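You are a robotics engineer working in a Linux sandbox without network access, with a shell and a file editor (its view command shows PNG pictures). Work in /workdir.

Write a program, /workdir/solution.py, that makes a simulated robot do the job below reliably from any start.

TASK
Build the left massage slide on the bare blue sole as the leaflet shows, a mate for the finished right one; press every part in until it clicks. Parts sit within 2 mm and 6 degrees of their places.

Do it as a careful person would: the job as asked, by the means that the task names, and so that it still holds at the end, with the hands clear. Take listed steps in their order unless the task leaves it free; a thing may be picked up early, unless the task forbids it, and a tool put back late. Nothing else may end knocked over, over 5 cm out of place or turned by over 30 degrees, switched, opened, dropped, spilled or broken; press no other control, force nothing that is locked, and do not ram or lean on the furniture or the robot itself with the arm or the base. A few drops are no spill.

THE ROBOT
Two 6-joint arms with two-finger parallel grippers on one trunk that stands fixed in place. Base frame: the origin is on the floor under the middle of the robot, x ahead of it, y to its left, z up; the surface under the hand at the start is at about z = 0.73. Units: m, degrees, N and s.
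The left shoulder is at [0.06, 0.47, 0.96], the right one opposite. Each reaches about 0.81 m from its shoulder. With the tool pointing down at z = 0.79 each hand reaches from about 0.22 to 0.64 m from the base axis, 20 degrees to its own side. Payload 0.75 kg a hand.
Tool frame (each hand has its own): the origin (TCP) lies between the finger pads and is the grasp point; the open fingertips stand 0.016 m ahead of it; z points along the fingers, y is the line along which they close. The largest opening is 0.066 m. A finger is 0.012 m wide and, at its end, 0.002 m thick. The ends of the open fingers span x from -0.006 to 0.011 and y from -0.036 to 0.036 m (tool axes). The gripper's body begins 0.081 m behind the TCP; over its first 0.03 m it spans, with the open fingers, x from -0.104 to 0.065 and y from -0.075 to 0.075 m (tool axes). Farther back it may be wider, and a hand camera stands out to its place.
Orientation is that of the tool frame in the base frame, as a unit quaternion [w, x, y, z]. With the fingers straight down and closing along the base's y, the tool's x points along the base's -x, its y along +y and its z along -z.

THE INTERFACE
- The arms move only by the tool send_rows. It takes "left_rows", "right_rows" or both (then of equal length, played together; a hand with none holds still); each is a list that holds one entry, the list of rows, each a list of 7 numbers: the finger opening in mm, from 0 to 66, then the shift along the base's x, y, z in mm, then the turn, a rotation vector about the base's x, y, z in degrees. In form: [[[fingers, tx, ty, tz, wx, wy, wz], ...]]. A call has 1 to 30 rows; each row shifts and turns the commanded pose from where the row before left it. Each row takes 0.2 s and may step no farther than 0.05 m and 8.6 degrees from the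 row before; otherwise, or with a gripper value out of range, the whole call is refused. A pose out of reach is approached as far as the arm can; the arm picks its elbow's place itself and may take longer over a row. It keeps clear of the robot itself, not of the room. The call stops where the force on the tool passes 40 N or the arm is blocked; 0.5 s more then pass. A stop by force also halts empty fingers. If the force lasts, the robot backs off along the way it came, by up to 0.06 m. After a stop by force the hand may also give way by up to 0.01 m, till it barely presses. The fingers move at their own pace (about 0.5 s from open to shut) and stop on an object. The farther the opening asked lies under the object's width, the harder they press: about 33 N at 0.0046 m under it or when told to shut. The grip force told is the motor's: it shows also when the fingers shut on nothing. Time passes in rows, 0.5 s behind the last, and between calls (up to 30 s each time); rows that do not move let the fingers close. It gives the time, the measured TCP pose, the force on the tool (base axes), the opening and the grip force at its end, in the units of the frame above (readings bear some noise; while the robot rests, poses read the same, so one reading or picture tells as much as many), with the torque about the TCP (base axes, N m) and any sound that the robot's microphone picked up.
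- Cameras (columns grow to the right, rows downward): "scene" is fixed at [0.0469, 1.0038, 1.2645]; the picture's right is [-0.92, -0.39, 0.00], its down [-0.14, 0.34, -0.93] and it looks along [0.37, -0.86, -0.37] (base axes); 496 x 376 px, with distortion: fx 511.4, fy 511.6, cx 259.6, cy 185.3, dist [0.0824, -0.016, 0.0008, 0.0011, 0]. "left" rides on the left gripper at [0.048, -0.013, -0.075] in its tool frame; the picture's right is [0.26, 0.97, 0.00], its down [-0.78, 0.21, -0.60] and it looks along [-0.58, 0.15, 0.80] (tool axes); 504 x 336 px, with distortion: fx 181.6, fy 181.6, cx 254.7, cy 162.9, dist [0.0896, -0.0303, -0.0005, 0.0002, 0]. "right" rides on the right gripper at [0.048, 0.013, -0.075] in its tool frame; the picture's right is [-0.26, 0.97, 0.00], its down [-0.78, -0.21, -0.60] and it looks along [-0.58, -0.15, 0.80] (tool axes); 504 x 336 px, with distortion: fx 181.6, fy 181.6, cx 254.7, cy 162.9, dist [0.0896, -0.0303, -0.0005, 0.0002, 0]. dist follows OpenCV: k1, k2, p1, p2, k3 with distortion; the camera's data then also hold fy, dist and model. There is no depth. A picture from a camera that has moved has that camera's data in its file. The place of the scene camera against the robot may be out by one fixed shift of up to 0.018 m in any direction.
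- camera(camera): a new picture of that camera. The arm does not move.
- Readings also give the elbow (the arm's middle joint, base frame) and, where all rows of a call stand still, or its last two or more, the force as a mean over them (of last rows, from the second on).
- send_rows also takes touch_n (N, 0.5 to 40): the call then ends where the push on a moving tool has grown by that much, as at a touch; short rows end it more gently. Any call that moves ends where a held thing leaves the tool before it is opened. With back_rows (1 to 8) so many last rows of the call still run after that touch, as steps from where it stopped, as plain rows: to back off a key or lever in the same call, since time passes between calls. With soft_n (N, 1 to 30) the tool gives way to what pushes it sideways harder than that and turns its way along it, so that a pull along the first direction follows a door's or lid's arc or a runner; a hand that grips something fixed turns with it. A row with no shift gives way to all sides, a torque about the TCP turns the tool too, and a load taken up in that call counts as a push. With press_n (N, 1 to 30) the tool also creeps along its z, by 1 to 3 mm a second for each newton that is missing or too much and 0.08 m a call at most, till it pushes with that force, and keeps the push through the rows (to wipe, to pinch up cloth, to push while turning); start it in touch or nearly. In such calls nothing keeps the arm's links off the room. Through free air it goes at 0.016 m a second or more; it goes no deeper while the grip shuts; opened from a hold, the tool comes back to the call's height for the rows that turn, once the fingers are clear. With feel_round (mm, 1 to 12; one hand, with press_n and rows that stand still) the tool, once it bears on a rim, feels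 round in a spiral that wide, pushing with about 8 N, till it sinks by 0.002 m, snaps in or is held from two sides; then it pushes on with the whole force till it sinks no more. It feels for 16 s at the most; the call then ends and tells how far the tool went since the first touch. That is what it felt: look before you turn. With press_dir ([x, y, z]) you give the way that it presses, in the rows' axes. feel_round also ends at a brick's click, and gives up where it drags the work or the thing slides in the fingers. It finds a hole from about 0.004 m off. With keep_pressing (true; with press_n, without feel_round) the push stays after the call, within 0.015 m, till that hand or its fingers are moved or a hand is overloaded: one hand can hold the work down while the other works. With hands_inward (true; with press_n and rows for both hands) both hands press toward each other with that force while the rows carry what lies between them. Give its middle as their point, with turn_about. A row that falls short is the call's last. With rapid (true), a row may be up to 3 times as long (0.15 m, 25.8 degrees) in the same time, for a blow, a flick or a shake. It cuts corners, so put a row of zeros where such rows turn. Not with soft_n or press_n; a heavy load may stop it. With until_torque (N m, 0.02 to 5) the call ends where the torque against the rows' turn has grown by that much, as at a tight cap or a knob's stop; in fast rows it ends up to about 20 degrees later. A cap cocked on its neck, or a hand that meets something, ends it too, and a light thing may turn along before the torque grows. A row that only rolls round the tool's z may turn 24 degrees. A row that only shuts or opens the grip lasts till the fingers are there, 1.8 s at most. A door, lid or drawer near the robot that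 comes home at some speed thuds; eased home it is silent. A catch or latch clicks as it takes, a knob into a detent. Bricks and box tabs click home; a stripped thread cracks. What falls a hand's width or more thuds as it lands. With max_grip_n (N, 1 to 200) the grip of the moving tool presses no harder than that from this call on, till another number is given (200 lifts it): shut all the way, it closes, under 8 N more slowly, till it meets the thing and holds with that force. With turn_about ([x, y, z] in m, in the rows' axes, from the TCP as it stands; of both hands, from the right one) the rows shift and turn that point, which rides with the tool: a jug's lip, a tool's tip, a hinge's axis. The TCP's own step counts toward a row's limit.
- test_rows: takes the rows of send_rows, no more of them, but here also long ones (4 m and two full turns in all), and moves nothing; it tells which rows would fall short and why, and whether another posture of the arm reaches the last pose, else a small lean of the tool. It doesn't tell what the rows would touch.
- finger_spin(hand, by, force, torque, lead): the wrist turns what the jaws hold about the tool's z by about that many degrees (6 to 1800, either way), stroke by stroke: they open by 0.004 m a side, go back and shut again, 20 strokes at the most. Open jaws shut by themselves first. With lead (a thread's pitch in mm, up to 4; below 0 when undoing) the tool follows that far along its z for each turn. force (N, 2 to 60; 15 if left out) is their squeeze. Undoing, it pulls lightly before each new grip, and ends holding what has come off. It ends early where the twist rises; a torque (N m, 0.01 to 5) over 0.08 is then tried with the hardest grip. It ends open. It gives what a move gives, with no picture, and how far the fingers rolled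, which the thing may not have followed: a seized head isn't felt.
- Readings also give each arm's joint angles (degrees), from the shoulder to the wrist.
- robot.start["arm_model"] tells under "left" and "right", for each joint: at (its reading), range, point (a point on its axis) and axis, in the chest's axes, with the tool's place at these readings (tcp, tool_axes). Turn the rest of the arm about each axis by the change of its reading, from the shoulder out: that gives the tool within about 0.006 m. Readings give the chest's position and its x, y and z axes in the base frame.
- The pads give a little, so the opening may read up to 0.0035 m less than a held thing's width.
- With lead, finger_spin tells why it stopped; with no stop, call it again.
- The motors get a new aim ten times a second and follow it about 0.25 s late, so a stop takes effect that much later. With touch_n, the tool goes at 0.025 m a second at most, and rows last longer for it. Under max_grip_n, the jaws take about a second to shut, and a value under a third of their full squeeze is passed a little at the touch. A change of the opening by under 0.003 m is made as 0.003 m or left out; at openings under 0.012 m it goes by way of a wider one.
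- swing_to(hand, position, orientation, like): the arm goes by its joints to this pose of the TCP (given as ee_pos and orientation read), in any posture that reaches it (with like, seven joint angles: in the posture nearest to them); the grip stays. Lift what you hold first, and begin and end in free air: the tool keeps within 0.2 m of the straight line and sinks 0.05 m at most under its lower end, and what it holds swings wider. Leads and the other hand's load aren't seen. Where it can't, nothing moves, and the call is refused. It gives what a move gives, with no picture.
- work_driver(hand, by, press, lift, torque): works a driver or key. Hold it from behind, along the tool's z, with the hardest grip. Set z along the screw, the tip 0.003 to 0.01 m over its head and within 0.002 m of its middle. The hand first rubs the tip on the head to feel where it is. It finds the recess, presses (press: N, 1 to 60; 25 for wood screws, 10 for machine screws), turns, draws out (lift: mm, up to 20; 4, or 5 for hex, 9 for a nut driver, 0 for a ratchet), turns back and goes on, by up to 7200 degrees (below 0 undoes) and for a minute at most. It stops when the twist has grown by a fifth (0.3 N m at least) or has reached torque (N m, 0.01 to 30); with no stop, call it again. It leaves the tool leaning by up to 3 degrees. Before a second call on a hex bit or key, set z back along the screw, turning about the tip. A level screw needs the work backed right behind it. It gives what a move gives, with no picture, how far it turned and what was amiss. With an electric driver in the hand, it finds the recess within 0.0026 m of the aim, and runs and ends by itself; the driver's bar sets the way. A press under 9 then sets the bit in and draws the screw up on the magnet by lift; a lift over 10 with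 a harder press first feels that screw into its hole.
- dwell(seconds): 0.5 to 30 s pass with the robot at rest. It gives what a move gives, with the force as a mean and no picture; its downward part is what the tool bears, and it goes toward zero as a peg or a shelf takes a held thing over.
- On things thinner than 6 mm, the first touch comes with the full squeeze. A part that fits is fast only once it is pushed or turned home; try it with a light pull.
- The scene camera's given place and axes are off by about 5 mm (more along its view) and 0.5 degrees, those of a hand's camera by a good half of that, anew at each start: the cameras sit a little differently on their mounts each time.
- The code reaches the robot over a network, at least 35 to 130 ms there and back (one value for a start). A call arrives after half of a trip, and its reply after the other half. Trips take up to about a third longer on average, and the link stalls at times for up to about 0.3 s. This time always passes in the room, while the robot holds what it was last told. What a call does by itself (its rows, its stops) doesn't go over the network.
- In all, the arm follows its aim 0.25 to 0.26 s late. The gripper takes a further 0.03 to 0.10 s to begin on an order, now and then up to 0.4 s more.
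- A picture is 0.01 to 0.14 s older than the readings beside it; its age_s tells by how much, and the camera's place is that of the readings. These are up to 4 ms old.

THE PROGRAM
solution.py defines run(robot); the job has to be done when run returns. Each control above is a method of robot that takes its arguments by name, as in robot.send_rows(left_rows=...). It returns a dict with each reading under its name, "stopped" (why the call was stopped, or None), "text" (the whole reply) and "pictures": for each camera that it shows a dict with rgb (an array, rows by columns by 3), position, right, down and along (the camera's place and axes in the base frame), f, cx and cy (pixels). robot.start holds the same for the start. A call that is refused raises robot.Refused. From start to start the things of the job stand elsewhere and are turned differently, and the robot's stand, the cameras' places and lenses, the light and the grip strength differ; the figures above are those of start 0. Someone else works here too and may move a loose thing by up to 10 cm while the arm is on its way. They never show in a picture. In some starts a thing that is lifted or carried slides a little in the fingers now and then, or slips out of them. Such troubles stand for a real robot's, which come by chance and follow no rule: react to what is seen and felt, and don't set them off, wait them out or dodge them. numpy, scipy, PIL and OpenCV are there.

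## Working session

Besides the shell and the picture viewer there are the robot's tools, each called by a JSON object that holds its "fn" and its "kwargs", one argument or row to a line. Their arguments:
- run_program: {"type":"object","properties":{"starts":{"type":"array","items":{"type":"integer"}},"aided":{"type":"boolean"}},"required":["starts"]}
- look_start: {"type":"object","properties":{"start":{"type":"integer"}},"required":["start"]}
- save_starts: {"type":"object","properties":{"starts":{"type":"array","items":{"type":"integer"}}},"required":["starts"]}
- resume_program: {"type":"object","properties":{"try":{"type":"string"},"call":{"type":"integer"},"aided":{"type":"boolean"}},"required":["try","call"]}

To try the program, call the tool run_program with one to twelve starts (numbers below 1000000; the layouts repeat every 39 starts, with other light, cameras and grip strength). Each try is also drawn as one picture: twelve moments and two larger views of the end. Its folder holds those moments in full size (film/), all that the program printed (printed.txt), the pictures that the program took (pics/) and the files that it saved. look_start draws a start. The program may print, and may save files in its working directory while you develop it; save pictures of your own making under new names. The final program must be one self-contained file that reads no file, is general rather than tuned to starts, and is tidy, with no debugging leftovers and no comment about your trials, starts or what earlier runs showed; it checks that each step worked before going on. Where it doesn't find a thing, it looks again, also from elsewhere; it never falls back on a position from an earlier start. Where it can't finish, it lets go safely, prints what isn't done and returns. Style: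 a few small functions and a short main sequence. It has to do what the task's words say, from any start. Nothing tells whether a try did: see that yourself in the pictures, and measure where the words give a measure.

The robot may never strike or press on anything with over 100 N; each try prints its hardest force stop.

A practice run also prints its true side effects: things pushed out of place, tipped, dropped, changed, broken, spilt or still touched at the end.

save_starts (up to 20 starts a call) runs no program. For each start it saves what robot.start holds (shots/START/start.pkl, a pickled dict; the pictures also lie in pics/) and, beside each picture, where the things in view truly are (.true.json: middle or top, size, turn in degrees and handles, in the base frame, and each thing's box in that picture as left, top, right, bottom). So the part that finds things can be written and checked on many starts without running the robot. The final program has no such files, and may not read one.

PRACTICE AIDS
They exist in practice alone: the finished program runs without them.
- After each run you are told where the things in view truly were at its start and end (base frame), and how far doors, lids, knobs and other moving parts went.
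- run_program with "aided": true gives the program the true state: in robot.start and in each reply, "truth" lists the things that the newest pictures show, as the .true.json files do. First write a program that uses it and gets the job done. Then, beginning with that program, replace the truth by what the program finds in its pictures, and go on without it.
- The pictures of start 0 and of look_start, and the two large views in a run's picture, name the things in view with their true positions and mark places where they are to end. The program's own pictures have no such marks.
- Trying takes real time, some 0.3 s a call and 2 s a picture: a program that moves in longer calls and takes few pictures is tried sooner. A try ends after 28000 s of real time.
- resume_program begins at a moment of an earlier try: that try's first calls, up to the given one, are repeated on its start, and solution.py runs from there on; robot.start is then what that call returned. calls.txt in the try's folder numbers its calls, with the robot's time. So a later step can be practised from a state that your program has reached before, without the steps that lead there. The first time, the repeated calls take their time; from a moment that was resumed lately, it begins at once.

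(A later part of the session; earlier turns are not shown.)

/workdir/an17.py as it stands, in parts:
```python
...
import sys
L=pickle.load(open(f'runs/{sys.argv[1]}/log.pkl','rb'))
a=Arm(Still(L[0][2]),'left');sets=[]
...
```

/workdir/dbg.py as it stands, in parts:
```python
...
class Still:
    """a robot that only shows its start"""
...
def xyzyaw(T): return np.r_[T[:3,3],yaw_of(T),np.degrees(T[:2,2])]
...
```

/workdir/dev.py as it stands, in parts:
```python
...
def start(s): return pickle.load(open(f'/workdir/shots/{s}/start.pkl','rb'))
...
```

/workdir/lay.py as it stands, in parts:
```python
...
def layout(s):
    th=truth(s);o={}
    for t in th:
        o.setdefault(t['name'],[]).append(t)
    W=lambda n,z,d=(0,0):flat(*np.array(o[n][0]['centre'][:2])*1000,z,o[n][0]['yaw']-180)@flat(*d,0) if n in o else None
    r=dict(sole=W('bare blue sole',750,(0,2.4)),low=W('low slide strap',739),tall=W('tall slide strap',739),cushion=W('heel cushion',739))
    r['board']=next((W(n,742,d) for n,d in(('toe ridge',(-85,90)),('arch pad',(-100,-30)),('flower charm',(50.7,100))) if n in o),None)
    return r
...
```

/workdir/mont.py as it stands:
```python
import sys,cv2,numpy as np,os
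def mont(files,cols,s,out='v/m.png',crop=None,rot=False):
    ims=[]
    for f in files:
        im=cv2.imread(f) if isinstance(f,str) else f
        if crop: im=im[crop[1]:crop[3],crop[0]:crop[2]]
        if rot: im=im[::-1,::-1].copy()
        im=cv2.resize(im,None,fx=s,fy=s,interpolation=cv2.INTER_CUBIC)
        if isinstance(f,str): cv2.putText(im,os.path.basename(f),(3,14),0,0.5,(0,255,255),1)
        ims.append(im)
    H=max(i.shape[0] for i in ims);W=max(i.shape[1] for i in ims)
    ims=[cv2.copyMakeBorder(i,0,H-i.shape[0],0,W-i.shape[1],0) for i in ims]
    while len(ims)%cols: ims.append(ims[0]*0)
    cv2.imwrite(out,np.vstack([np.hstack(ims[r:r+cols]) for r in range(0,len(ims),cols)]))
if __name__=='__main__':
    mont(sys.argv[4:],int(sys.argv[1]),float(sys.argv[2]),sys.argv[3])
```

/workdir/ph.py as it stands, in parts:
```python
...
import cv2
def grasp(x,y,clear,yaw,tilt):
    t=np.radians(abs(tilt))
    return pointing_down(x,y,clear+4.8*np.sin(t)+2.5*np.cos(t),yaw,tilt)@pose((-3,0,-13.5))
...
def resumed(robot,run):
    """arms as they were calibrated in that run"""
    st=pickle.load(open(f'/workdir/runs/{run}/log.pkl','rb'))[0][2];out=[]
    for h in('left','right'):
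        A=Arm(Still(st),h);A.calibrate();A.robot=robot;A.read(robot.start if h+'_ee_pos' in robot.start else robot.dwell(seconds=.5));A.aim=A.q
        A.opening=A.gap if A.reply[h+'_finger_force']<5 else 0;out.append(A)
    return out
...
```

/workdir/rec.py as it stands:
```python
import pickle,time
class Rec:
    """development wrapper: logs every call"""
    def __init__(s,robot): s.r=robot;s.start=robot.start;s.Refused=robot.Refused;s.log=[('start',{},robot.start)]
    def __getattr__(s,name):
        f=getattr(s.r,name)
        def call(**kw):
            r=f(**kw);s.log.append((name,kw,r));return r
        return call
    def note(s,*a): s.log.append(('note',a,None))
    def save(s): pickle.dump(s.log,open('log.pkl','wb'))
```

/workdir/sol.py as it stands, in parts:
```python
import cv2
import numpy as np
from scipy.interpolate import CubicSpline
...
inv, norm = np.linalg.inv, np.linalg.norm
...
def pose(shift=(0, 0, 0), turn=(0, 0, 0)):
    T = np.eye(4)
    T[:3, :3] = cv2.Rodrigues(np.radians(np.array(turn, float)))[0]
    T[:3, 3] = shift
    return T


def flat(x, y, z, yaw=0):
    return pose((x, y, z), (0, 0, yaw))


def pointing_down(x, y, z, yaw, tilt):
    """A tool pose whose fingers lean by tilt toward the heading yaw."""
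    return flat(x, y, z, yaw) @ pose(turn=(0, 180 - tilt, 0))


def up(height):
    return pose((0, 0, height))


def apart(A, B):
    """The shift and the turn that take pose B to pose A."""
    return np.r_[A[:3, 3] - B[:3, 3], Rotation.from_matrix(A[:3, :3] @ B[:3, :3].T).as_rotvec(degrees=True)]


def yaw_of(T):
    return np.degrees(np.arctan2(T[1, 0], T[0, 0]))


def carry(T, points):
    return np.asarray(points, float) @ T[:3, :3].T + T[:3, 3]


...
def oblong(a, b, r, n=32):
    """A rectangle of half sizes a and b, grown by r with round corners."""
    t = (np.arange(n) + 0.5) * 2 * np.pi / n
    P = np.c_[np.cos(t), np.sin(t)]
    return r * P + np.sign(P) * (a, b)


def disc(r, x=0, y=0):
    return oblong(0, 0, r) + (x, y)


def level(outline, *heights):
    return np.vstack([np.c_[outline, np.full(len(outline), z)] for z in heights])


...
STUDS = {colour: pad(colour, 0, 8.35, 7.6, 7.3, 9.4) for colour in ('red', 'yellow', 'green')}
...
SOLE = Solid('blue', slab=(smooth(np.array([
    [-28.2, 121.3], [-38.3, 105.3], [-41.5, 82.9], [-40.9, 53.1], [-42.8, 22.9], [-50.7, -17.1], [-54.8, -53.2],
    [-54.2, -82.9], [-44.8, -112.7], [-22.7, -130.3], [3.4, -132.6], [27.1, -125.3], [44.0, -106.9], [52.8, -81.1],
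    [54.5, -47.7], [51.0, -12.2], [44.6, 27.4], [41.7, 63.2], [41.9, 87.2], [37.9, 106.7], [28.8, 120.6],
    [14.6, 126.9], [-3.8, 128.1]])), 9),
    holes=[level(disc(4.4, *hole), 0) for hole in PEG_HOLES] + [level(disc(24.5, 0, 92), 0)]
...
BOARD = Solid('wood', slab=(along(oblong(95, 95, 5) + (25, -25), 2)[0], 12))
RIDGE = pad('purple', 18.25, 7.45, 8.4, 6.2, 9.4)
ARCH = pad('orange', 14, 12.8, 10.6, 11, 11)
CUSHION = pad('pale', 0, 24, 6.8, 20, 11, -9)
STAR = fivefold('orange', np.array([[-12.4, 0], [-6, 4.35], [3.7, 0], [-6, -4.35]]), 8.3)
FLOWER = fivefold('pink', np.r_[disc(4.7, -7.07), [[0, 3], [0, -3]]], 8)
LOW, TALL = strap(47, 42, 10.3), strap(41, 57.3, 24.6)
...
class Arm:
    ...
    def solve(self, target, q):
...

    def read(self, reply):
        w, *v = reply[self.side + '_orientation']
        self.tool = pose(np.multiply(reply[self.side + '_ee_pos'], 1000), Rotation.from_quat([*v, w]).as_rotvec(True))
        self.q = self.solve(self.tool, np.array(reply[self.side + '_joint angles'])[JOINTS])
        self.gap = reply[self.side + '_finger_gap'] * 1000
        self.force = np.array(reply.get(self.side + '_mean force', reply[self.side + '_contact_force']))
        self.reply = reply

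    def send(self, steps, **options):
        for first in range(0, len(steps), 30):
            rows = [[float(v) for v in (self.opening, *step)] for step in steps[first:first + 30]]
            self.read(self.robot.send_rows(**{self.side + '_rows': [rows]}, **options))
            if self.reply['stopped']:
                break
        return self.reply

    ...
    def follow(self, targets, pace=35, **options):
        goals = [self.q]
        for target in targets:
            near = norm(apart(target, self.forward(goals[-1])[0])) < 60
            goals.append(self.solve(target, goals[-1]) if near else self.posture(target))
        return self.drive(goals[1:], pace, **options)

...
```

```bash
cd /workdir && cat > an18.py <<'E'
from dbg import *
import sys
run=sys.argv[1];a,b=int(sys.argv[2]),int(sys.argv[3])
L=pickle.load(open(f'runs/{run}/log.pkl','rb'));st=pickle.load(open('runs/012_start0/log.pkl','rb'))[0][2]
A=Arm(Still(st),'left');T=None;n=0
for name,kw,r in L:
    if name in('start','dwell') and 'left_ee_pos' in r: A.read(r);T=A.tool.copy();q0=A.q.copy();aim=q0.copy();continue
    if name!='send_rows': continue
    rows=np.array(kw['left_rows'][0]);T0=T.copy();M0=A.tool.copy();qp=A.q.copy()
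    for w in rows:
        R=pose(turn=w[4:]);T[:3,:3]=R[:3,:3]@T[:3,:3];T[:3,3]+=w[1:4]
    A.read(r);new=A.solve(T,aim);n+=1
    if a<=n<b: print(n,len(rows),'cmd',(new-aim)[:5],'got',(A.q-qp)[:5],'lead',(new-A.q)[:5],'xyz',apart(T,T0)[:3].round(1),apart(A.tool,M0)[:3].round(1))
    aim=new
E
python an18.py 018_start0 1 50
```

```text
1 5 cmd [ 0.22 -1.51  0.38 -0.25  0.66] got [ 0.1  -0.85 -0.1  -0.18  0.78] lead [ 0.11 -0.66  0.48 -0.07 -0.12] xyz [-1.2 -1.  13.5] [-0.3 -0.6  9.1]
2 5 cmd [ 0.09  1.78  0.1  -0.17 -0.41] got [ 0.21 -0.01  0.3  -0.38 -0.48] lead [ 0.    1.13  0.28  0.13 -0.05] xyz [ -2.2   4.  -19.1] [-0.9 -0.6 -1.3]
3 7 cmd [-0.    0.72 -0.04 -0.52 -0.42] got [ 0.06  0.09  0.4  -0.55 -0.68] lead [-0.06  1.75 -0.16  0.17  0.21] xyz [ 1.2  1.2 -7. ] [ 1.   0.3 -2.7]
4 3 cmd [-0.    0.   -0.    0.06  0.38] got [-0.04  0.11  0.    0.16  0.22] lead [-0.02  1.65 -0.16  0.07  0.37] xyz [-0.7  1.2 -0.2] [-0.5  1.  -1.3]
5 4 cmd [-0.    0.23 -0.02  0.03 -0.18] got [ 0.03  0.11 -0.16 -0.11  0.13] lead [-0.05  1.77 -0.03  0.2   0.06] xyz [-0.1  0.  -2.2] [ 0.   0.  -0.4]
6 3 cmd [-0.    0.12 -0.01  0.03 -0.09] got [-0.05  0.36  0.15  0.1  -0.  ] lead [-0.01  1.54 -0.19  0.14 -0.02] xyz [-0.1 -0.  -1.2] [-0.5  1.8 -4.6]
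7 4 cmd [ 0.    0.28 -0.03  0.15 -0.57] got [ 0.03 -0.09  0.25 -0.04 -0.74] lead [-0.03  1.92 -0.48  0.33  0.14] xyz [-0.  -1.2 -2.5] [ 0.4 -1.5  0. ]
8 4 cmd [ 0.    0.13 -0.01  0.04 -0.31] got [ 0.01  0.41 -0.28  0.09 -0.3 ] lead [-0.04  1.64 -0.21  0.27  0.14] xyz [ 0.1 -0.7 -1.1] [ 0.1 -1.2 -2.6]
9 4 cmd [-0.    0.42 -0.04 -0.25  0.13] got [ 0.02  0.3   0.42 -0.1  -0.23] lead [-0.06  1.75 -0.67  0.12  0.5 ] xyz [ 0.1  1.9 -4.2] [-0.8  2.2 -5.4]
10 10 cmd [ 0.   -3.16 -0.03  0.24  2.09] got [ 0.03 -0.9  -0.9  -0.04  2.6 ] lead [-0.08 -0.51  0.19  0.39 -0.02] xyz [ 0.7 -3.3 32.2] [-0.6  1.4 13. ]
11 4 cmd [-0.46 -1.07  2.35  1.1  -2.33] got [-0.13 -1.28  2.4   1.02 -2.54] lead [-0.41 -0.29  0.15  0.46  0.19] xyz [ 1.   1.1 -0.6] [-1.5 -1.2  1.6]
12 6 cmd [-0.    1.6  -0.02 -0.93 -0.22] got [-0.17  0.09  0.1  -0.42 -0.16] lead [-0.24  1.23  0.02 -0.04  0.13] xyz [  1.    4.9 -16.5] [ 2.7  1.4 -1.4]
13 4 cmd [-0.    0.   -0.    0.48  0.43] got [-0.   -0.16  0.24  0.31  0.11] lead [-0.24  1.38 -0.22  0.13  0.44] xyz [-1.9  0.8 -0.3] [-1.3  0.7  0.2]
14 4 cmd [ 0.    0.12 -0.01 -0.24 -0.2 ] got [-0.09  0.01 -0.02  0.1   0.09] lead [-0.15  1.49 -0.21 -0.22  0.15] xyz [ 0.8 -0.  -1.1] [ 0.5  0.5 -0.1]
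15 4 cmd [ 0.    0.13 -0.01  0.35 -0.18] got [ 0.    0.02  0.   -0.   -0.02] lead [-0.15  1.6  -0.22  0.13 -0.  ] xyz [-0.9 -0.6 -1.2] [ 0.   0.  -0.2]
16 3 cmd [ 0.    0.13 -0.01  0.11 -0.18] got [ 0.    0.01 -0.01 -0.02 -0.  ] lead [-0.15  1.71 -0.22  0.26 -0.18] xyz [-0.2 -0.4 -1.2] [ 0.   0.  -0.1]
17 3 cmd [ 0.    0.13 -0.01  0.11 -0.18] got [-0.01  0.21 -0.3   0.04 -0.24] lead [-0.14  1.63  0.06  0.34 -0.12] xyz [-0.2 -0.4 -1.2] [ 0.6 -1.6 -0.4]
18 4 cmd [ 0.    0.   -0.    0.09  0.47] got [-0.02  0.27 -0.    0.56  0.27] lead [-0.13  1.36  0.06 -0.14  0.09] xyz [-0.9  1.4 -0.3] [-2.1  1.  -3. ]
19 4 cmd [-0.    0.01 -0.   -0.4  -0.22] got [ 0.04  0.17 -0.18 -0.62  0.13] lead [-0.17  1.21  0.24  0.08 -0.26] xyz [ 1.4 -0.2  0.1] [ 1.3  0.6 -0.8]
20 4 cmd [-0.    0.68 -0.07  0.11 -0.24] got [-0.02  0.36  0.05  0.04 -0.32] lead [-0.16  1.52  0.13  0.14 -0.18] xyz [-0.8  0.9 -6.6] [-0.1  0.3 -3.9]
21 4 cmd [ 0.    0.39 -0.04  0.08 -0.43] got [-0.    0.32 -0.1  -0.03 -0.47] lead [-0.16  1.59  0.19  0.25 -0.14] xyz [-0.1 -0.4 -3.6] [ 0.5 -1.  -2.5]
22 4 cmd [-0.    0.32 -0.03  0.12 -0.14] got [ 0.    0.2   0.14 -0.   -0.34] lead [-0.16  1.71  0.01  0.37  0.07] xyz [-0.5  0.3 -3.1] [-0.1  0.2 -2.7]
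23 11 cmd [ 0.   -3.35 -0.14  0.02  2.12] got [-0.07 -1.14 -0.37  0.42  1.96] lead [-0.09 -0.5   0.24 -0.03  0.23] xyz [ 1.8 -4.2 34.7] [-0.9  0.9 12.9]
24 4 cmd [ 0.1  -0.54  1.49 -0.34 -1.33] got [-0.03 -0.36  0.92 -0.46 -0.84] lead [ 0.04 -0.68  0.81  0.08 -0.26] xyz [-0.5  1.3 -1.8] [ 1.3  1.3 -0.8]
25 5 cmd [ 0.    1.58 -0.05  0.59 -0.37] got [0.05 0.1  0.04 0.36 0.05] lead [-0.01  0.81  0.72  0.31 -0.67] xyz [ -3.1   2.6 -16.1] [-1.8  0.  -1.3]
26 4 cmd [-0.    0.02 -0.   -0.32 -0.42] got [ 0.01 -0.07  0.28  0.   -1.09] lead [-0.02  0.91  0.44 -0.01  0.  ] xyz [ 1.4 -0.9 -0. ] [ 0.9 -2.4 -0.1]
27 3 cmd [-0.    0.   -0.   -0.11  0.38] got [ 0.01  0.06  0.07 -0.04  0.19] lead [-0.03  0.86  0.37 -0.09  0.19] xyz [-0.2  1.4 -0.2] [-0.5  1.1 -1.1]
28 4 cmd [-0.    0.18 -0.01 -0.12 -0.21] got [ 0.   -0.07  0.24 -0.   -0.17] lead [-0.04  1.11  0.12 -0.2   0.16] xyz [ 0.4 -0.  -1.7] [-0.2  0.4 -0.5]
29 4 cmd [-0.    0.13 -0.01 -0.12 -0.3 ] got [-0.02  0.07  0.07 -0.45 -0.26] lead [-0.01  1.17  0.05  0.12  0.12] xyz [ 0.6 -0.4 -1.2] [ 1.6  0.3 -0.9]
30 4 cmd [ 0.   -0.    0.    0.39 -0.02] got [ 0.03  0.06 -0.12  0.33  0.26] lead [-0.04  1.11  0.17  0.18 -0.17] xyz [-1.1 -0.5 -0. ] [-1.4 -0.1 -0.1]
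31 4 cmd [ 0.    0.19 -0.01 -0.28 -0.29] got [-0.01 -0.09  0.22  0.02 -0.29] lead [-0.03  1.4  -0.07 -0.11 -0.16] xyz [ 0.9 -0.  -1.8] [ 0.1 -0.1 -0.1]
32 4 cmd [ 0.    0.13 -0.01 -0.02 -0.24] got [-0.04  0.23 -0.33  0.11  0.03] lead [ 0.01  1.3   0.25 -0.24 -0.42] xyz [ 0.2 -0.4 -1.2] [ 0.4 -0.8 -0.6]
33 4 cmd [ 0.    0.22 -0.02 -0.01  0.02] got [ 0.04  0.04 -0.05 -0.45 -0.12] lead [-0.03  1.48  0.28  0.2  -0.28] xyz [-0.3  0.7 -2.3] [ 1.1 -0.1 -0.1]
34 3 cmd [-0.    0.11 -0.01  0.33  0.18] got [-0.    0.07  0.3   0.35 -0.34] lead [-0.03  1.52 -0.03  0.17  0.23] xyz [-1.3  0.5 -1.2] [-1.2  0.2 -2.2]
35 4 cmd [ 0.    0.12 -0.01 -0.01 -0.13] got [-0.01 -0.01  0.08  0.04 -0.08] lead [-0.02  1.65 -0.12  0.12  0.18] xyz [ 0.1 -0.1 -1.1] [-0.1  0.1 -0.3]
36 4 cmd [-0.    0.12 -0.01 -0.02 -0.11] got [ 0.04  0.05 -0.03 -0.01 -0.01] lead [-0.05  1.73 -0.1   0.1   0.08] xyz [ 0.1  0.  -1.2] [-0.3 -0.2 -0.3]
37 4 cmd [-0.    0.12 -0.01 -0.27 -0.05] got [-0.04  0.2  -0.09  0.07 -0.18] lead [-0.01  1.65 -0.02 -0.23  0.2 ] xyz [ 0.7  0.5 -1.2] [ 0.4 -0.3 -1.5]
38 4 cmd [ 0.    0.21 -0.02 -0.07  0.07] got [ 0.1   0.1   0.29 -0.61 -0.26] lead [-0.12  1.76 -0.33  0.3   0.53] xyz [-0.2  0.9 -2.1] [ 0.3  1.1 -2.4]
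39 10 cmd [-0.   -3.33 -0.01  0.02  2.04] got [ 0.01 -1.13 -0.24  0.01  2.44] lead [-0.13 -0.44 -0.09  0.32  0.14] xyz [ 1.5 -3.7 33.7] [-1.4  3.2 11.7]
40 4 cmd [-0.56 -0.63  1.65  0.66 -1.49] got [-0.52 -0.54  0.89  0.91 -1.28] lead [-0.16 -0.53  0.67  0.07 -0.07] xyz [ 2.9  2.9 -1.7] [ 3.  -0.3  1.5]
41 6 cmd [-0.    1.77 -0.06  0.43  0.  ] got [-0.06  0.06  0.55  0.58  0.02] lead [-0.11  1.18  0.05 -0.08 -0.09] xyz [ -3.3   4.4 -18.1] [-2.3  2.4 -3.7]
42 4 cmd [-0.    0.03 -0.   -0.35 -0.58] got [ 0.04  0.09 -0.31 -0.16 -0.28] lead [-0.15  1.13  0.37 -0.27 -0.39] xyz [ 1.7 -1.3 -0. ] [ 1.  -2.1  1. ]
43 4 cmd [ 0.    0.    0.   -0.33  0.22] got [-0.02 -0.01  0.21 -0.37 -0.07] lead [-0.12  1.14  0.16 -0.23 -0.1 ] xyz [ 0.6  1.1 -0.1] [ 0.9  1.3 -1. ]
44 4 cmd [-0.    0.18 -0.01  0.32 -0.35] got [ 0.03 -0.05  0.14 -0.07 -0.33] lead [-0.16  1.37  0.01  0.16 -0.12] xyz [-0.6 -1.  -1.6] [ 0.1 -0.6  0. ]
45 4 cmd [ 0.    0.13 -0.01  0.08 -0.14] got [ 0.    0.03 -0.05 -0.    0.01] lead [-0.16  1.46  0.04  0.24 -0.27] xyz [-0.2 -0.2 -1.2] [ 0.  -0.1 -0.1]
46 3 cmd [ 0.    0.13 -0.01  0.07 -0.04] got [-0.01 -0.04  0.1   0.05 -0.39] lead [-0.15  1.63 -0.06  0.26  0.08] xyz [-0.3  0.1 -1.2] [ 0.3 -0.9  0.1]
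47 3 cmd [ 0.    0.   -0.    0.04  0.37] got [ 0.01  0.09  0.17 -0.04  0.22] lead [-0.16  1.54 -0.23  0.35  0.23] xyz [-0.6  1.1 -0.2] [-0.7  1.8 -2. ]
48 4 cmd [-0.    0.01  0.    0.08 -0.33] got [-0.06  0.08 -0.18  0.59 -0.01] lead [-0.1   1.47 -0.05 -0.17 -0.09] xyz [ 0.2 -1.1  0.1] [-0.8 -1.1  0.1]
49 3 cmd [-0.    0.   -0.   -0.33 -0.02] got [ 0.    0.08  0.02 -0.5  -0.23] lead [-0.1   1.39 -0.08 -0.    0.11] xyz [ 0.9  0.3 -0. ] [ 1.5  0.2 -0.8]
```

```bash
cd /workdir && head -22 runs/018_start0/printed.txt | cut -c1-330; sed -n 60,75p runs/018_start0/calls.txt | cut -c1-200
```

```text
[ 0.79 -0.04 21.37 -0.08 -0.17 -0.14  0.99] [   0.89    0.27   17.78   17.9  -170.24   -0.62]
(0, 0) [ 1.  -1.  20.1] [ 1.1  0.2 17.4] saw [ 1.35  0.16 17.36  0.77 -0.39 -0.1   0.99] sole [371.32 -55.01 749.52 -84.43]
    [ 0.1  0.1 16.1]1 [ 0.1  0.1 15.7]2 [-2.1  0.4 11.1]2 [-0.4  0.1 11.1]2 [ 0.8 -0.2  8.5]2 [-1.9 -0.   3.1]2
    end [-0.32 -0.16  3.37  0.76  0.41  0.27  0.98] [ 1.04  0.28 17.5 ] sole [371.07 -53.83 749.22 -84.75]
    up [-1.7 -0.3 16.4]
(1, 0) [ 2.4 -2.3 18.1] [ 2.   0.9 16.8] saw [ 2.25  0.77 16.76  0.47 -0.29 -0.35  0.99] sole [370.35 -52.25 749.3  -85.9 ]
    [ 1.1 -0.3 17. ]0 [ 0.8  0.4 16.9]1 [ 0.8  0.4 16.7]2 [ 0.7  0.4 16.6]2 [ 2.5  0.3 16.1]2 [ 0.6 -1.4 13.2]1 [ 0.5  0.2 12.4]2 [0.  0.3 8.5]2 [1.1 0.4 6. ]3 [0.8 0.4 3.3]2
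    end [ 0.18  0.23  2.97  0.17  0.36 -0.36  0.98] [ 1.13  0.18 17.35] sole [370.6  -52.34 749.5  -85.59]
    up [-0.7 -0.5 15.9]
(-1, 0) [-1.5  1.5 15.5] [-2.3 -0.2 14.2] saw [-2.47 -0.29 14.31 -0.17  0.52 -0.01  0.99] sole [370.36 -52.7  749.49 -85.7 ]
    [ 0.4 -0.4 14.2]0 [-1.  -0.4 13.1]0 [-1.4 -0.4 12.6]0 [-1.1  1.3 11.7]1 [-1.6 -0.1 11.6]1 [-1.4 -0.1 11.5]2 [-0.5 -0.  10.9]2 [ 0.   1.1 10.8]2 [-0.7 -0.   8.6]2 [-0.8 -0.1  8.3]2 [-0.8 -0.4  8. ]3 [-0.4 -0.2  6.5]2 [-1.4  0.7  4.1]2
    end [-0.41  0.52  4.04  0.31 -0.07  0.23  0.97] [ 1.3   0.11 16.87] sole [370.31 -51.83 749.58 -85.82]
    up [-3.9  0.3 15.8]
(0, 1.5) [ 1.5  2.2 17.5] [-1.9  0.7 13.8] saw [-2.01  0.25 14.07 -0.61  0.49 -0.07  0.98] sole [370.52 -49.72 749.42 -87.11]
    [ 0.5  0.5 15. ]2 [-0.5  1.9 14. ]1 [ 0.2  1.8 14. ]1 [ 0.3  1.7 13.9]2 [ 1.3  1.7 14. ]3 [-0.8  1.7 12.1]2 [-0.   0.4 12.1]2 [ 0.3  2.  11.3]1 [ 0.8  2.1 11. ]2 [-0.8  0.1  8.8]2 [-1.8  0.8  6.9]3 [-0.2  1.5  3.1]2
    end [-0.1   0.1   2.71  0.04  0.08 -0.35  0.97] [ 1.39  0.08 16.76] sole [371.9  -48.92 749.61 -86.95]
    up [-0.4  0.7 16.3]
(0, -1.5) [ 1.1 -0.6 18.4] [ 0.2 -3.9 15.6] saw [ 0.2  -3.62 15.62 -0.47 -0.03  0.09  0.99] sole [372.07 -48.77 749.43 -87.27]
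    [-0.2 -1.5 14.7]1 [-0.2 -1.5 14.7]2 [-0.  -1.4 14.6]2 [ 0.1 -1.3 14. ]3 [ 0.1 -1.4 12.8]2 [ 1.2 -1.5 12.8]2 [-0.7 -1.3 11.6]2 [ 0.5 -2.8 11.3]2 [-0.1 -1.4 10.7]2 [ 0.5 -1.4 10.5]2 [ 0.8 -1.2  9.3]8
    end [ 0.35 -1.43  9.39  0.27 -0.08 -0.3   0.98] [ 1.45  0.1  16.69] sole [372.2  -49.   749.41 -87.09]
    up [-2.4 -1.5 13.9]
(2, 0) [ 2.  -1.1 18.7] [ 4.8  1.6 19.4] saw [ 4.84  1.47 19.21  0.26 -0.76  0.22  0.99] sole [371.99 -49.03 749.34 -87.16]
60 86.8 s send_rows
61 87.0 s camera
62 88.7 s send_rows
63 88.9 s camera
64 90.7 s send_rows
65 90.8 s camera
66 92.7 s send_rows
67 94.7 s send_rows
68 94.8 s camera
69 96.2 s send_rows
70 97.7 s send_rows
71 98.9 s send_rows
72 100.3 s send_rows
73 101.8 s send_rows
74 103.2 s send_rows
75 103.3 s camera
```

```bash
cd /workdir && cat > solution.py <<'E'
import sys; sys.path.insert(0,'/workdir')
from ph import *
@runner
def run(robot):
    L,R=resumed(robot,'012_start0')
    L.follow([up(40)@L.tool],pace=10);L.follow([up(-10)@L.tool],pace=5)
    Z=np.zeros(6);roll=np.r_[0,0,0,L.tool[:3,2]]
    rad=np.r_[L.tool[:2,3]-(60,470),0,0,0,0];rad/=norm(rad);lat=np.r_[-rad[1],rad[0],0,0,0,0]
    def series(tag,steps,f,**o):
        p0=L.tool.copy();out=[];c=np.zeros(6)
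        for s in steps:
            L.send(f(s),**o);c=c+s;d=apart(L.tool,p0);out.append([c@rad,c@lat,d@rad,d@lat,d[2]])
        robot.note(tag,np.array(out))
    tri=lambda d:[d]*10+[-d]*20+[d]*10
    plain=lambda s:[s,Z,Z];wig=lambda s:[s+roll*4,-roll*4,Z,Z]
    series('zero',[Z]*8,plain)
    series('roll',[Z]*12,wig)
    for nm,d in(('rad',rad*.4),('lat',lat*.4)):
        series(nm+' plain',tri(d),plain)
        series(nm+' roll',tri(d),wig)
        series(nm+' soft',tri(d),plain,soft_n=30)
E
cat > an19.py <<'E'
from dbg import *
import sys
L=pickle.load(open(f'runs/{sys.argv[1]}/log.pkl','rb'));ims=[]
for n,kw,r in L:
    if n=='note':
        tag,a=kw;im=np.full((200,330,3),255,np.uint8)
        for j,c in enumerate([(255,180,180),(180,180,255),(255,0,0),(0,0,255),(0,150,0)]):
            cv2.polylines(im,[np.c_[np.arange(len(a))*8+4,100-a[:,j]*16].astype(np.int32)],False,c,1)
        cv2.putText(im,tag,(2,12),0,.45,(0,0,0));cv2.rectangle(im,(0,0),(329,199),(0,0,0));ims.append(im)
mont(ims,4,1)
E
```

```text
(no output)
```

{"fn": "resume_program", "kwargs": {
  "try": "013_start0",
  "call": 63
}}

```text
start 0: the program ran to its end; ended at 432 s after 262 calls; force stops 0; side effects: massage knob2 is still touched; picture: runs/019_start0/film.png
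truly, at the start (base frame, m): bare blue sole middle [0.451, -0.105, 0.74], turned 177.0 degrees; heel cushion middle [0.657, -0.356, 0.74], turned 167.0 degrees; arch pad middle [0.683, 0.246, 0.743], turned 173.0 degrees; toe ridge middle [0.655, 0.129, 0.742], turned 173.0 degrees; red massage stud middle [0.536, 0.283, 0.743], turned 173.0 degrees; yellow massage stud middle [0.586, 0.278, 0.743], turned 173.0 degrees; red massage stud middle [0.531, 0.234, 0.743], turned 173.0 degrees; yellow massage stud middle [0.58, 0.228, 0.743], turned 173.0 degrees; green massage stud middle [0.636, 0.272, 0.743], turned 173.0 degrees; yellow massage stud middle [0.575, 0.178, 0.743], turned 173.0 degrees; green massage stud middle [0.63, 0.222, 0.743], turned 173.0 degrees; red massage stud middle [0.525, 0.184, 0.743], turned 173.0 degrees; green massage stud middle [0.624, 0.173, 0.743], turned 173.0 degrees; low slide strap middle [0.42, -0.356, 0.756], turned -169.0 degrees; tall slide strap middle [0.558, -0.387, 0.764], turned -178.0 degrees; flower charm middle [0.519, 0.134, 0.742], turned 173.0 degrees
truly, at the end (base frame, m): bare blue sole middle [0.373, -0.05, 0.74], turned 95.0 degrees; heel cushion middle [0.467, -0.043, 0.749], turned 114.0 degrees; arch pad middle [0.681, 0.247, 0.743], turned 173.0 degrees; toe ridge middle [0.652, 0.131, 0.742], turned 173.0 degrees; red massage stud middle [0.534, 0.285, 0.743], turned 172.0 degrees; yellow massage stud middle [0.584, 0.279, 0.743], turned 172.0 degrees; red massage stud middle [0.301, -0.088, 0.798], turned 143.0 degrees; yellow massage stud middle [0.578, 0.229, 0.743], turned 173.0 degrees; green massage stud middle [0.634, 0.274, 0.743], turned 172.0 degrees; yellow massage stud middle [0.572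, 0.18, 0.743], turned 173.0 degrees; green massage stud middle [0.628, 0.224, 0.743], turned 173.0 degrees; red massage stud middle [0.522, 0.186, 0.743], turned 173.0 degrees; green massage stud middle [0.622, 0.174, 0.743], turned 173.0 degrees; low slide strap middle [0.42, -0.356, 0.756], turned -169.0 degrees; tall slide strap middle [0.558, -0.387, 0.764], turned -178.0 degrees; flower charm middle [0.516, 0.137, 0.742], turned 173.0 degrees
```

```bash
cd /workdir && python an19.py 019_start0
```

```text
(no output)
```

View /workdir/v/m.png

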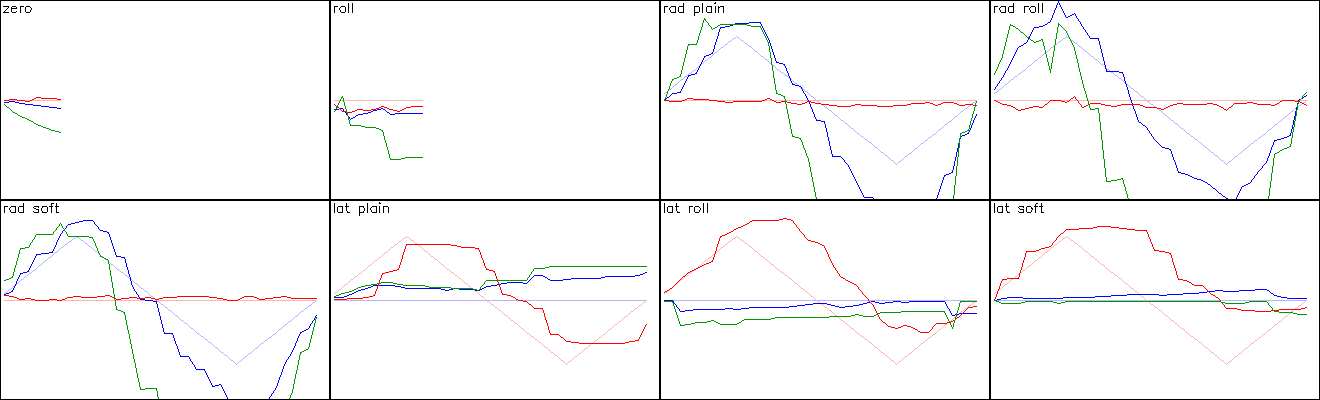

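```bash
cd /workdir && cat > z1.py <<'E'
from dbg import *
import lay
Ls=[lay.layout(s) for s in range(39)]
for k in ('sole','board','cushion','low','tall'):
    a=np.array([xyzyaw(l[k])[[0,1,3]] for l in Ls if l[k] is not None]);print(k,len(a),a.min(0),a.max(0),np.median(a,0))
im=np.full((7*190,6*220,3),255,np.uint8)
for s,l in enumerate(Ls):
    o=np.array([(s%6)*220,(s//6)*190])
    def P(X): X=np.array(X);return (o+np.c_[(480-X[:,1])*.22,(850-X[:,0])*.22]).astype(np.int32)
    def poly(T,out,c):
        if T is not None: cv2.polylines(im,[P(carry(T,level(out,0)))],True,c)
    poly(l['sole'],SOLE.slab[0],(200,0,0));poly(l['board'],BOARD.slab[0],(0,120,200));poly(l['cushion'],disc(24),(0,0,0))
    poly(l['low'],oblong(49,17,0),(0,160,0));poly(l['tall'],oblong(43,17,0),(0,0,220));poly(flat(360,-40,0,-90),SOLE.slab[0],(230,200,200))
    poly(flat(655,-110,0),SOLE.slab[0],(160,160,160));poly(l['board'],disc(12,85,-90),(150,0,150));poly(l['board'],disc(12,100,30),(0,100,255))
    for y in(470,-470): poly(flat(60,y,0),disc(10),(0,0,0))
    cv2.putText(im,str(s),tuple(o+(4,14)),0,.45,(0,0,0));cv2.rectangle(im,tuple(o),tuple(o+(219,189)),(200,200,200))
cv2.imwrite('v/m.png',im)
E
python z1.py
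```

```text
sole 39 [ 449.87 -148.76  -27.  ] [520.   -65.61  28.  ] [ 476.74 -119.69    1.  ]
board 39 [394.57 181.63 -35.  ] [589.29 245.15  36.  ] [486.97 211.92  -7.  ]
cushion 39 [ 537. -356.  -33.] [ 695. -252.   30.] [ 631. -334.   -2.]
low 39 [ 383. -360.  -35.] [ 531. -278.   29.] [ 474. -330.    0.]
tall 39 [ 410. -462.  -36.] [ 658. -283.   34.] [ 524. -425.    2.]
```

View /workdir/v/m.png

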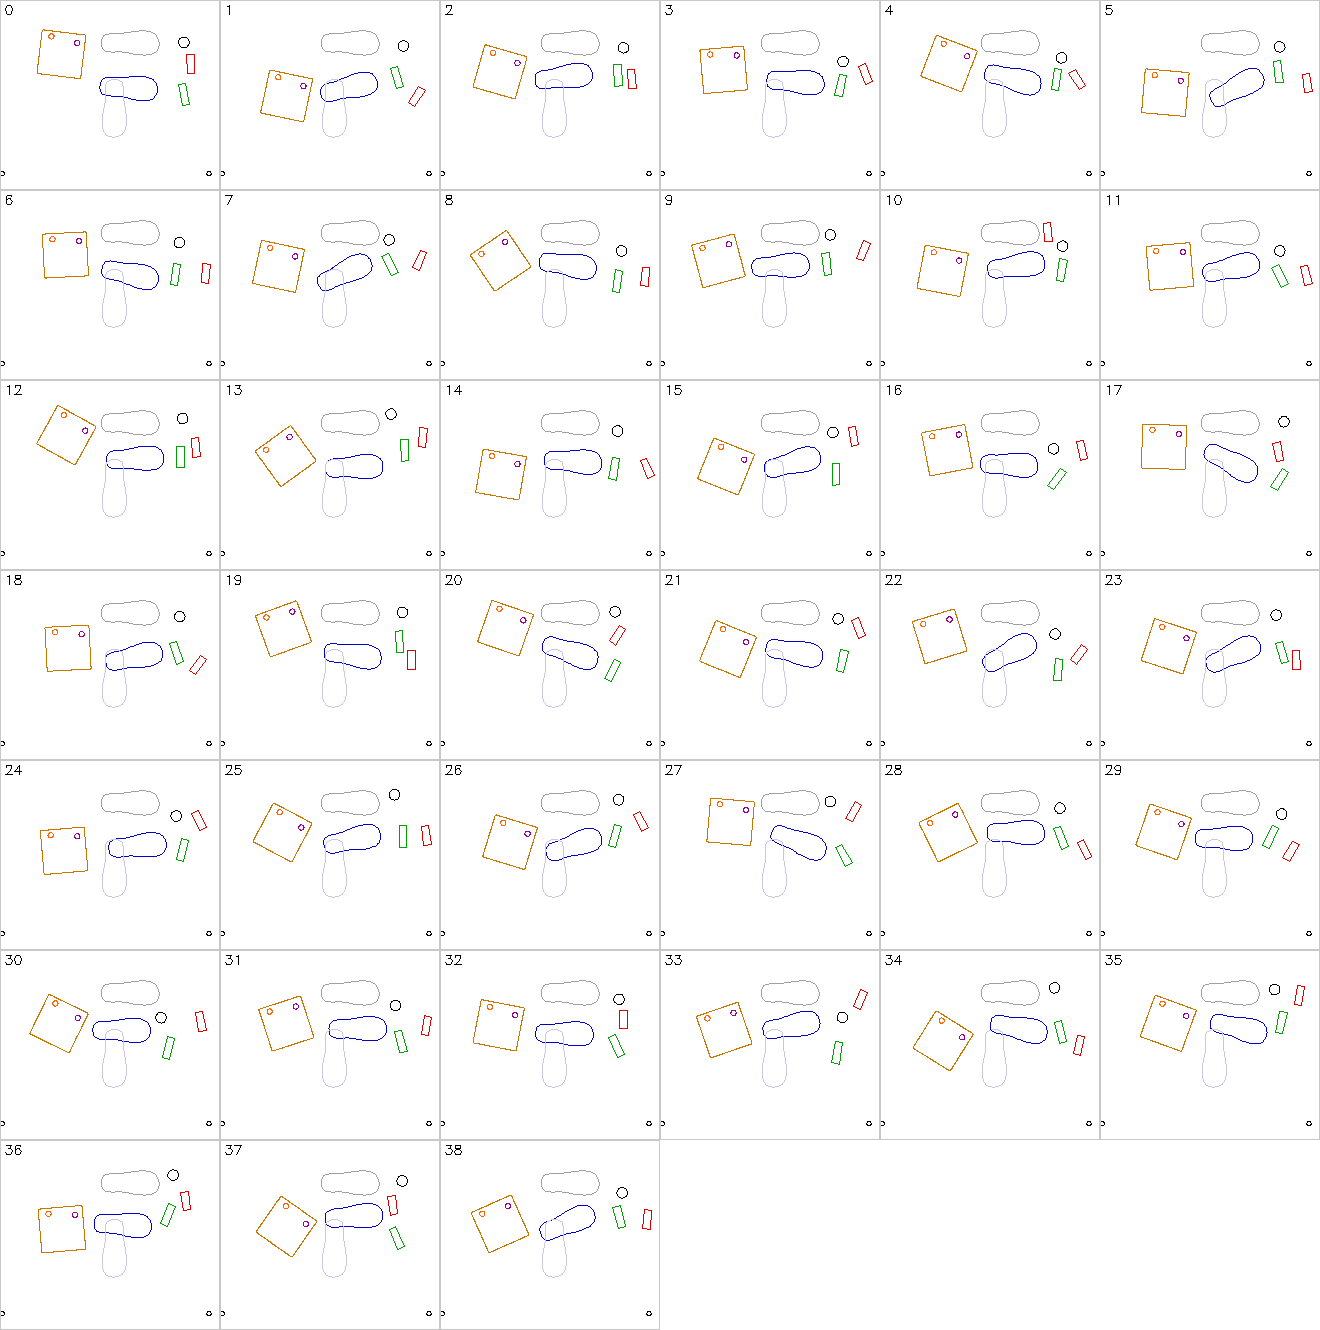

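```bash
cd /workdir && python - <<'E'
s=open('sol.py').read()
s=s.replace('''    def read(self, reply):''','''    def strain(self, tool):
        """How awkward a pose is for the arm: under 1 is at ease, over 10 out of reach."""
        wrist = carry(tool, (0, 0, -200)) - self.points[1]
        heading = np.arctan2(wrist[1], wrist[0])
        slope = np.arcsin(wrist[2] / norm(wrist)) - np.arccos(min(norm(wrist) / 606, 1))
        forearm = np.cos(slope) * np.cos(heading), np.cos(slope) * np.sin(heading), np.sin(slope)
        bend = np.degrees(np.arccos(forearm @ tool[:3, 2]))
        roll = (np.degrees(heading) - yaw_of(tool) + 360) % 360 - 180
        return (max(norm(wrist) - 510, 0) / 45) ** 4 + (max(60 - bend, 0) / 22) ** 4 + (roll / 90) ** 2

    def read(self, reply):''')
s+='''

# ---------------------------------------------------------------- parts

HAND = np.mgrid[-104:66:13, -75:76:15, -111:-80:15].reshape(3, -1).T


def grasp(x, height, yaw, tilt):
    """The tool's pose on a thing, with the fingertips ending at this height in the thing's frame."""
    lift = 4.8 * abs(np.sin(np.radians(tilt))) + 2.5 * np.cos(np.radians(tilt))
    return flat(0, 0, 0, yaw) @ pointing_down(x, 0, height + lift, 0, tilt) @ pose((-3, 0, -13.5))


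class Part:
    """lead: how far it slides in; ways: (yaw, x, width) of its grips; turns: the yaws that leave it looking the same."""

    def __init__(self, name, solid, rest, seat, ways, turns, lead=9, height=2.5):
        self.name, self.solid, self.rest, self.seat = name, solid, rest, seat
        self.ways, self.turns, self.lead, self.height = ways, turns, lead, height


ANY = range(0, 360, 10)
HALF = (0, 180)
FIFTH = range(0, 360, 72)


def stud(colour, place, x, y):
    rest = flat(dict(red=-50, yellow=0, green=50)[colour], place, 0)
    return Part(f'{colour} stud at {x}, {y}', STUDS[colour], rest, flat(x, y, 0), [(yaw, 0, 17) for yaw in ANY], ANY)


def charm(name, solid, rest, seat, x):
    ways = [(yaw + half, -x if half else x, 24) for yaw in FIFTH for half in HALF]
    return Part(name, solid, rest, seat, ways, FIFTH, lead=7, height=2)


HEEL = Part('heel cushion', CUSHION, None, flat(0, 92, -2), [(yaw, 0, 48) for yaw in ANY], ANY, height=5)
PADS = [Part('toe ridge', RIDGE, flat(85, -90, 0), flat(-3, -105, 0), [(yaw, 0, 15) for yaw in HALF], HALF),
        Part('arch pad', ARCH, flat(100, 30, 0, 90), flat(-17, 20, 0, 90),
             [(0, 0, 26), (180, 0, 26), (90, 0, 54), (270, 0, 54)], HALF)]
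ROWS = [stud('red', -50, 28, -75), stud('yellow', -50, 0, -75), stud('red', 0, -28, -75),
        stud('yellow', 0, 28, -44), stud('green', 50, 0, -44), stud('yellow', 50, -28, -44),
        stud('green', -50, 20, -10), stud('red', 50, 20, 20), stud('green', 0, 20, 50)]
STRAPS = [Part('low strap', LOW, None, flat(0, -62, 0), [(yaw, 0, 34) for yaw in HALF], HALF, height=34),
          Part('tall strap', TALL, None, flat(0, -16, 0), [(yaw, 0, 34) for yaw in HALF], HALF, height=49)]
CHARMS = [charm('flower', FLOWER, flat(-50, -100, 0), flat(0, -62, 44.1), -2.2),
          charm('star', STAR, flat(0, -100, 0), flat(0, -16, 59.4), -3.9)]


def clearance(tool, obstacles):
    """The gap between the gripper's body and the nearest of some solids."""
    return min([cdist(carry(tool, HAND), carry(T, np.vstack(solid.pieces))).min() for solid, T in obstacles] + [99])


def plan(arm, part, places, seat=None, obstacles=()):
    """The grip that suits the arm best at all these poses of a part, its width, and the way round to seat the part."""
    options = []
    for (yaw, x, width), tilt in product(part.ways, range(-10, 41, 5)):
        grip = grasp(x, part.height, yaw, tilt)
        cost = ((tilt - 5) / 25) ** 2 + max(arm.strain(T @ grip) for T in places)
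        if cost < 30:
            cost += (max(30 - clearance(places[0] @ grip, obstacles), 0) / 8) ** 3
        turns = [(0 if seat is None else arm.strain(seat @ flat(0, 0, 0, turn) @ grip), turn) for turn in part.turns]
        options.append((cost + min(turns)[0], grip, width, flat(0, 0, 0, min(turns)[1])))
    return min(options, key=lambda option: option[0])
'''
s=s.replace("import cv2\n","from itertools import product\n\nimport cv2\n",1)
open('sol.py','w').write(s)
p=open('ph.py').read()
p=p.replace("def grasp(x,y,clear,yaw,tilt):","def grasp0(x,y,clear,yaw,tilt):")
open('ph.py','w').write(p)
E
cat > z2.py <<'E'
from dbg import *
import lay,dev,time
st=dev.start(0);L,R=Arm(Still(st),'left'),Arm(Still(st),'right')
SPOT=flat(350,-40,750,-90)
def tl(G): return int(round(np.degrees(np.arcsin(norm(G[:2,2])))))
t=time.time()
for s in range(39):
    l=lay.layout(s);out=[]
    obs=[(LOW,l['low']),(TALL,l['tall'])]
    c,G,w,tn=plan(R,HEEL,[l['cushion']],l['sole']@HEEL.seat,obs);out.append(f'cush {c:.1f} t{tl(G)} cl{clearance(l["cushion"]@G,obs):.0f}')
    for p in PADS+CHARMS:
        c,G,w,tn=plan(L,p,[l['board']@p.rest],SPOT@p.seat);out.append(f'{p.name[:4]} {c:.1f} t{tl(G)} w{w} {yaw_of(tn):.0f}')
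    for p,k in zip(STRAPS,('low','tall')):
        c,G,w,tn=plan(R,p,[l[k]],SPOT@p.seat);out.append(f'{k} {c:.1f} t{tl(G)}')
    print(s,' | '.join(out))
print(time.time()-t)
E
python z2.py
```

```text
0 cush 2.5 t15 cl25 | toe  21.9 t40 w15 0 | arch 6.3 t30 w54 0 | flow 0.2 t10 w24 72 | star 1.3 t20 w24 0 | low 0.3 t5 | tall 0.2 t5
1 cush 0.7 t15 cl47 | toe  0.2 t5 w15 0 | arch 1.6 t10 w54 0 | flow 1.1 t10 w24 144 | star 1.1 t15 w24 144 | low 0.1 t0 | tall 0.6 t5
2 cush 3.0 t25 cl27 | toe  2.2 t15 w15 0 | arch 0.9 t15 w54 0 | flow 0.7 t5 w24 0 | star 0.8 t15 w24 0 | low 0.2 t0 | tall 0.2 t0
3 cush 1.4 t15 cl40 | toe  9.1 t25 w15 0 | arch 0.8 t15 w54 0 | flow 0.2 t10 w24 72 | star 0.5 t15 w24 72 | low 0.3 t0 | tall 0.2 t0
4 cush 2.5 t25 cl26 | toe  10.5 t25 w15 0 | arch 4.6 t25 w54 0 | flow 0.3 t10 w24 72 | star 0.5 t15 w24 72 | low 0.2 t0 | tall 0.3 t0
5 cush 0.9 t15 cl41 | toe  0.4 t10 w15 0 | arch 1.5 t10 w54 0 | flow 0.9 t5 w24 72 | star 1.0 t15 w24 144 | low 0.1 t0 | tall 0.2 t0
6 cush 1.6 t20 cl54 | toe  15.6 t25 w15 0 | arch 1.5 t20 w54 0 | flow 0.2 t10 w24 72 | star 0.9 t15 w24 72 | low 0.3 t0 | tall 0.2 t0
7 cush 0.9 t15 cl41 | toe  1.2 t15 w15 0 | arch 0.8 t15 w54 0 | flow 0.8 t5 w24 0 | star 0.9 t15 w24 0 | low 0.1 t0 | tall 0.3 t0
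8 cush 4.2 t25 cl26 | toe  14.7 t20 w15 0 | arch 1.0 t15 w54 0 | flow 0.5 t10 w24 72 | star 0.7 t15 w24 72 | low 0.4 t5 | tall 0.3 t0
9 cush 4.5 t30 cl40 | toe  6.8 t20 w15 0 | arch 0.8 t15 w54 0 | flow 0.2 t10 w24 72 | star 0.5 t15 w24 72 | low 0.2 t0 | tall 0.2 t5
10 cush 1.3 t15 cl40 | toe  1.1 t15 w15 0 | arch 1.0 t15 w54 0 | flow 0.8 t5 w24 72 | star 0.9 t15 w24 0 | low 0.2 t0 | tall 2.8 t20
11 cush 1.5 t20 cl33 | toe  7.3 t20 w15 0 | arch 0.8 t15 w54 0 | flow 0.2 t10 w24 72 | star 0.5 t15 w24 72 | low 0.2 t0 | tall 0.3 t0
12 cush 2.2 t20 cl30 | toe  15.3 t25 w15 0 | arch 11.0 t35 w54 0 | flow 0.3 t10 w24 72 | star 0.6 t15 w24 0 | low 0.2 t0 | tall 0.2 t5
13 cush 4.2 t30 cl33 | toe  12.1 t20 w15 0 | arch 1.1 t15 w54 0 | flow 0.5 t10 w24 72 | star 0.6 t15 w24 72 | low 0.2 t0 | tall 0.1 t5
14 cush 1.3 t20 cl52 | toe  0.2 t5 w15 0 | arch 1.7 t10 w54 0 | flow 1.3 t10 w24 0 | star 1.2 t15 w24 144 | low 0.3 t0 | tall 0.3 t0
15 cush 0.6 t15 cl39 | toe  0.3 t10 w15 0 | arch 1.1 t15 w54 0 | flow 1.1 t10 w24 0 | star 1.0 t15 w24 0 | low 0.3 t5 | tall 0.2 t5
16 cush 1.7 t20 cl37 | toe  13.6 t25 w15 0 | arch 0.9 t15 w54 0 | flow 0.2 t10 w24 72 | star 0.7 t15 w24 72 | low 0.8 t5 | tall 0.2 t0
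17 cush 2.7 t25 cl26 | toe  9.8 t25 w15 0 | arch 1.4 t20 w54 0 | flow 0.2 t10 w24 72 | star 0.5 t15 w24 72 | low 0.7 t5 | tall 0.2 t5
18 cush 0.7 t15 cl59 | toe  4.6 t20 w15 0 | arch 0.8 t15 w54 0 | flow 0.4 t10 w24 72 | star 0.7 t15 w24 72 | low 0.2 t0 | tall 0.6 t5
19 cush 1.5 t20 cl34 | toe  33.6 t40 w15 0 | arch 2.1 t20 w54 0 | flow 1.3 t15 w24 72 | star 2.2 t25 w24 144 | low 0.2 t0 | tall 0.3 t0
20 cush 5.7 t20 cl19 | toe  14.7 t25 w15 0 | arch 6.6 t30 w54 0 | flow 0.2 t10 w24 72 | star 0.7 t15 w24 0 | low 0.7 t5 | tall 0.5 t5
21 cush 1.3 t20 cl45 | toe  1.5 t15 w15 0 | arch 0.8 t15 w54 0 | flow 0.7 t5 w24 0 | star 0.8 t15 w24 0 | low 0.4 t5 | tall 0.2 t5
22 cush 0.7 t10 cl55 | toe  13.8 t25 w15 0 | arch 0.8 t15 w54 0 | flow 0.2 t10 w24 72 | star 0.7 t15 w24 72 | low 0.4 t5 | tall 0.4 t0
23 cush 1.2 t15 cl70 | toe  3.2 t15 w15 0 | arch 1.0 t15 w54 0 | flow 0.6 t5 w24 0 | star 0.8 t15 w24 72 | low 0.2 t0 | tall 0.3 t0
24 cush 0.3 t10 cl34 | toe  0.5 t10 w15 0 | arch 1.6 t10 w54 0 | flow 0.7 t5 w24 72 | star 0.9 t15 w24 144 | low 0.4 t5 | tall 0.2 t5
25 cush 3.7 t30 cl43 | toe  1.5 t15 w15 0 | arch 1.4 t20 w54 0 | flow 0.8 t5 w24 0 | star 0.8 t15 w24 0 | low 0.2 t0 | tall 0.2 t0
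26 cush 2.2 t25 cl35 | toe  1.5 t15 w15 0 | arch 0.8 t15 w54 0 | flow 0.7 t5 w24 72 | star 0.9 t15 w24 0 | low 0.3 t0 | tall 0.2 t5
27 cush 2.3 t25 cl36 | toe  21.0 t40 w15 0 | arch 3.9 t25 w54 0 | flow 0.3 t10 w24 72 | star 1.3 t20 w24 72 | low 0.3 t5 | tall 0.5 t10
28 cush 2.2 t20 cl34 | toe  18.2 t25 w15 0 | arch 0.9 t15 w54 0 | flow 0.5 t15 w24 72 | star 0.9 t15 w24 72 | low 0.1 t0 | tall 0.4 t0
29 cush 3.2 t25 cl30 | toe  3.1 t15 w15 0 | arch 1.4 t20 w54 0 | flow 0.6 t5 w24 0 | star 0.8 t15 w24 0 | low 0.4 t0 | tall 0.5 t0
30 cush 3.6 t25 cl51 | toe  1.1 t15 w15 0 | arch 1.0 t15 w54 0 | flow 0.9 t5 w24 0 | star 0.9 t15 w24 0 | low 0.5 t5 | tall 0.2 t0
31 cush 1.0 t15 cl51 | toe  11.4 t25 w15 0 | arch 0.8 t15 w54 0 | flow 0.2 t10 w24 72 | star 0.6 t15 w24 72 | low 0.3 t5 | tall 0.2 t0
32 cush 2.8 t25 cl27 | toe  1.4 t15 w15 0 | arch 0.8 t15 w54 0 | flow 0.7 t5 w24 72 | star 0.9 t15 w24 0 | low 0.3 t5 | tall 0.2 t5
33 cush 1.9 t20 cl41 | toe  4.0 t15 w15 0 | arch 1.1 t15 w54 0 | flow 0.3 t10 w24 72 | star 0.6 t15 w24 72 | low 0.5 t5 | tall 0.4 t10
34 cush 2.8 t25 cl63 | toe  0.1 t5 w15 0 | arch 1.2 t10 w54 0 | flow 1.5 t10 w24 144 | star 1.5 t15 w24 -72 | low 0.2 t0 | tall 0.4 t5
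35 cush 2.5 t25 cl34 | toe  3.8 t20 w15 0 | arch 1.4 t20 w54 0 | flow 0.6 t5 w24 0 | star 0.8 t15 w24 0 | low 0.2 t0 | tall 0.7 t15
36 cush 9.6 t20 cl24 | toe  0.5 t10 w15 0 | arch 1.6 t10 w54 0 | flow 0.7 t5 w24 72 | star 0.9 t15 w24 144 | low 0.4 t0 | tall 0.1 t5
37 cush 2.2 t20 cl27 | toe  0.2 t10 w15 0 | arch 0.9 t15 w54 0 | flow 1.3 t10 w24 -72 | star 1.2 t15 w24 72 | low 0.3 t5 | tall 0.2 t5
38 cush 0.7 t15 cl40 | toe  1.6 t10 w15 0 | arch 1.5 t15 w54 0 | flow 0.4 t10 w24 72 | star 0.7 t15 w24 144 | low 0.1 t0 | tall 0.2 t0
26.234907627105713
```

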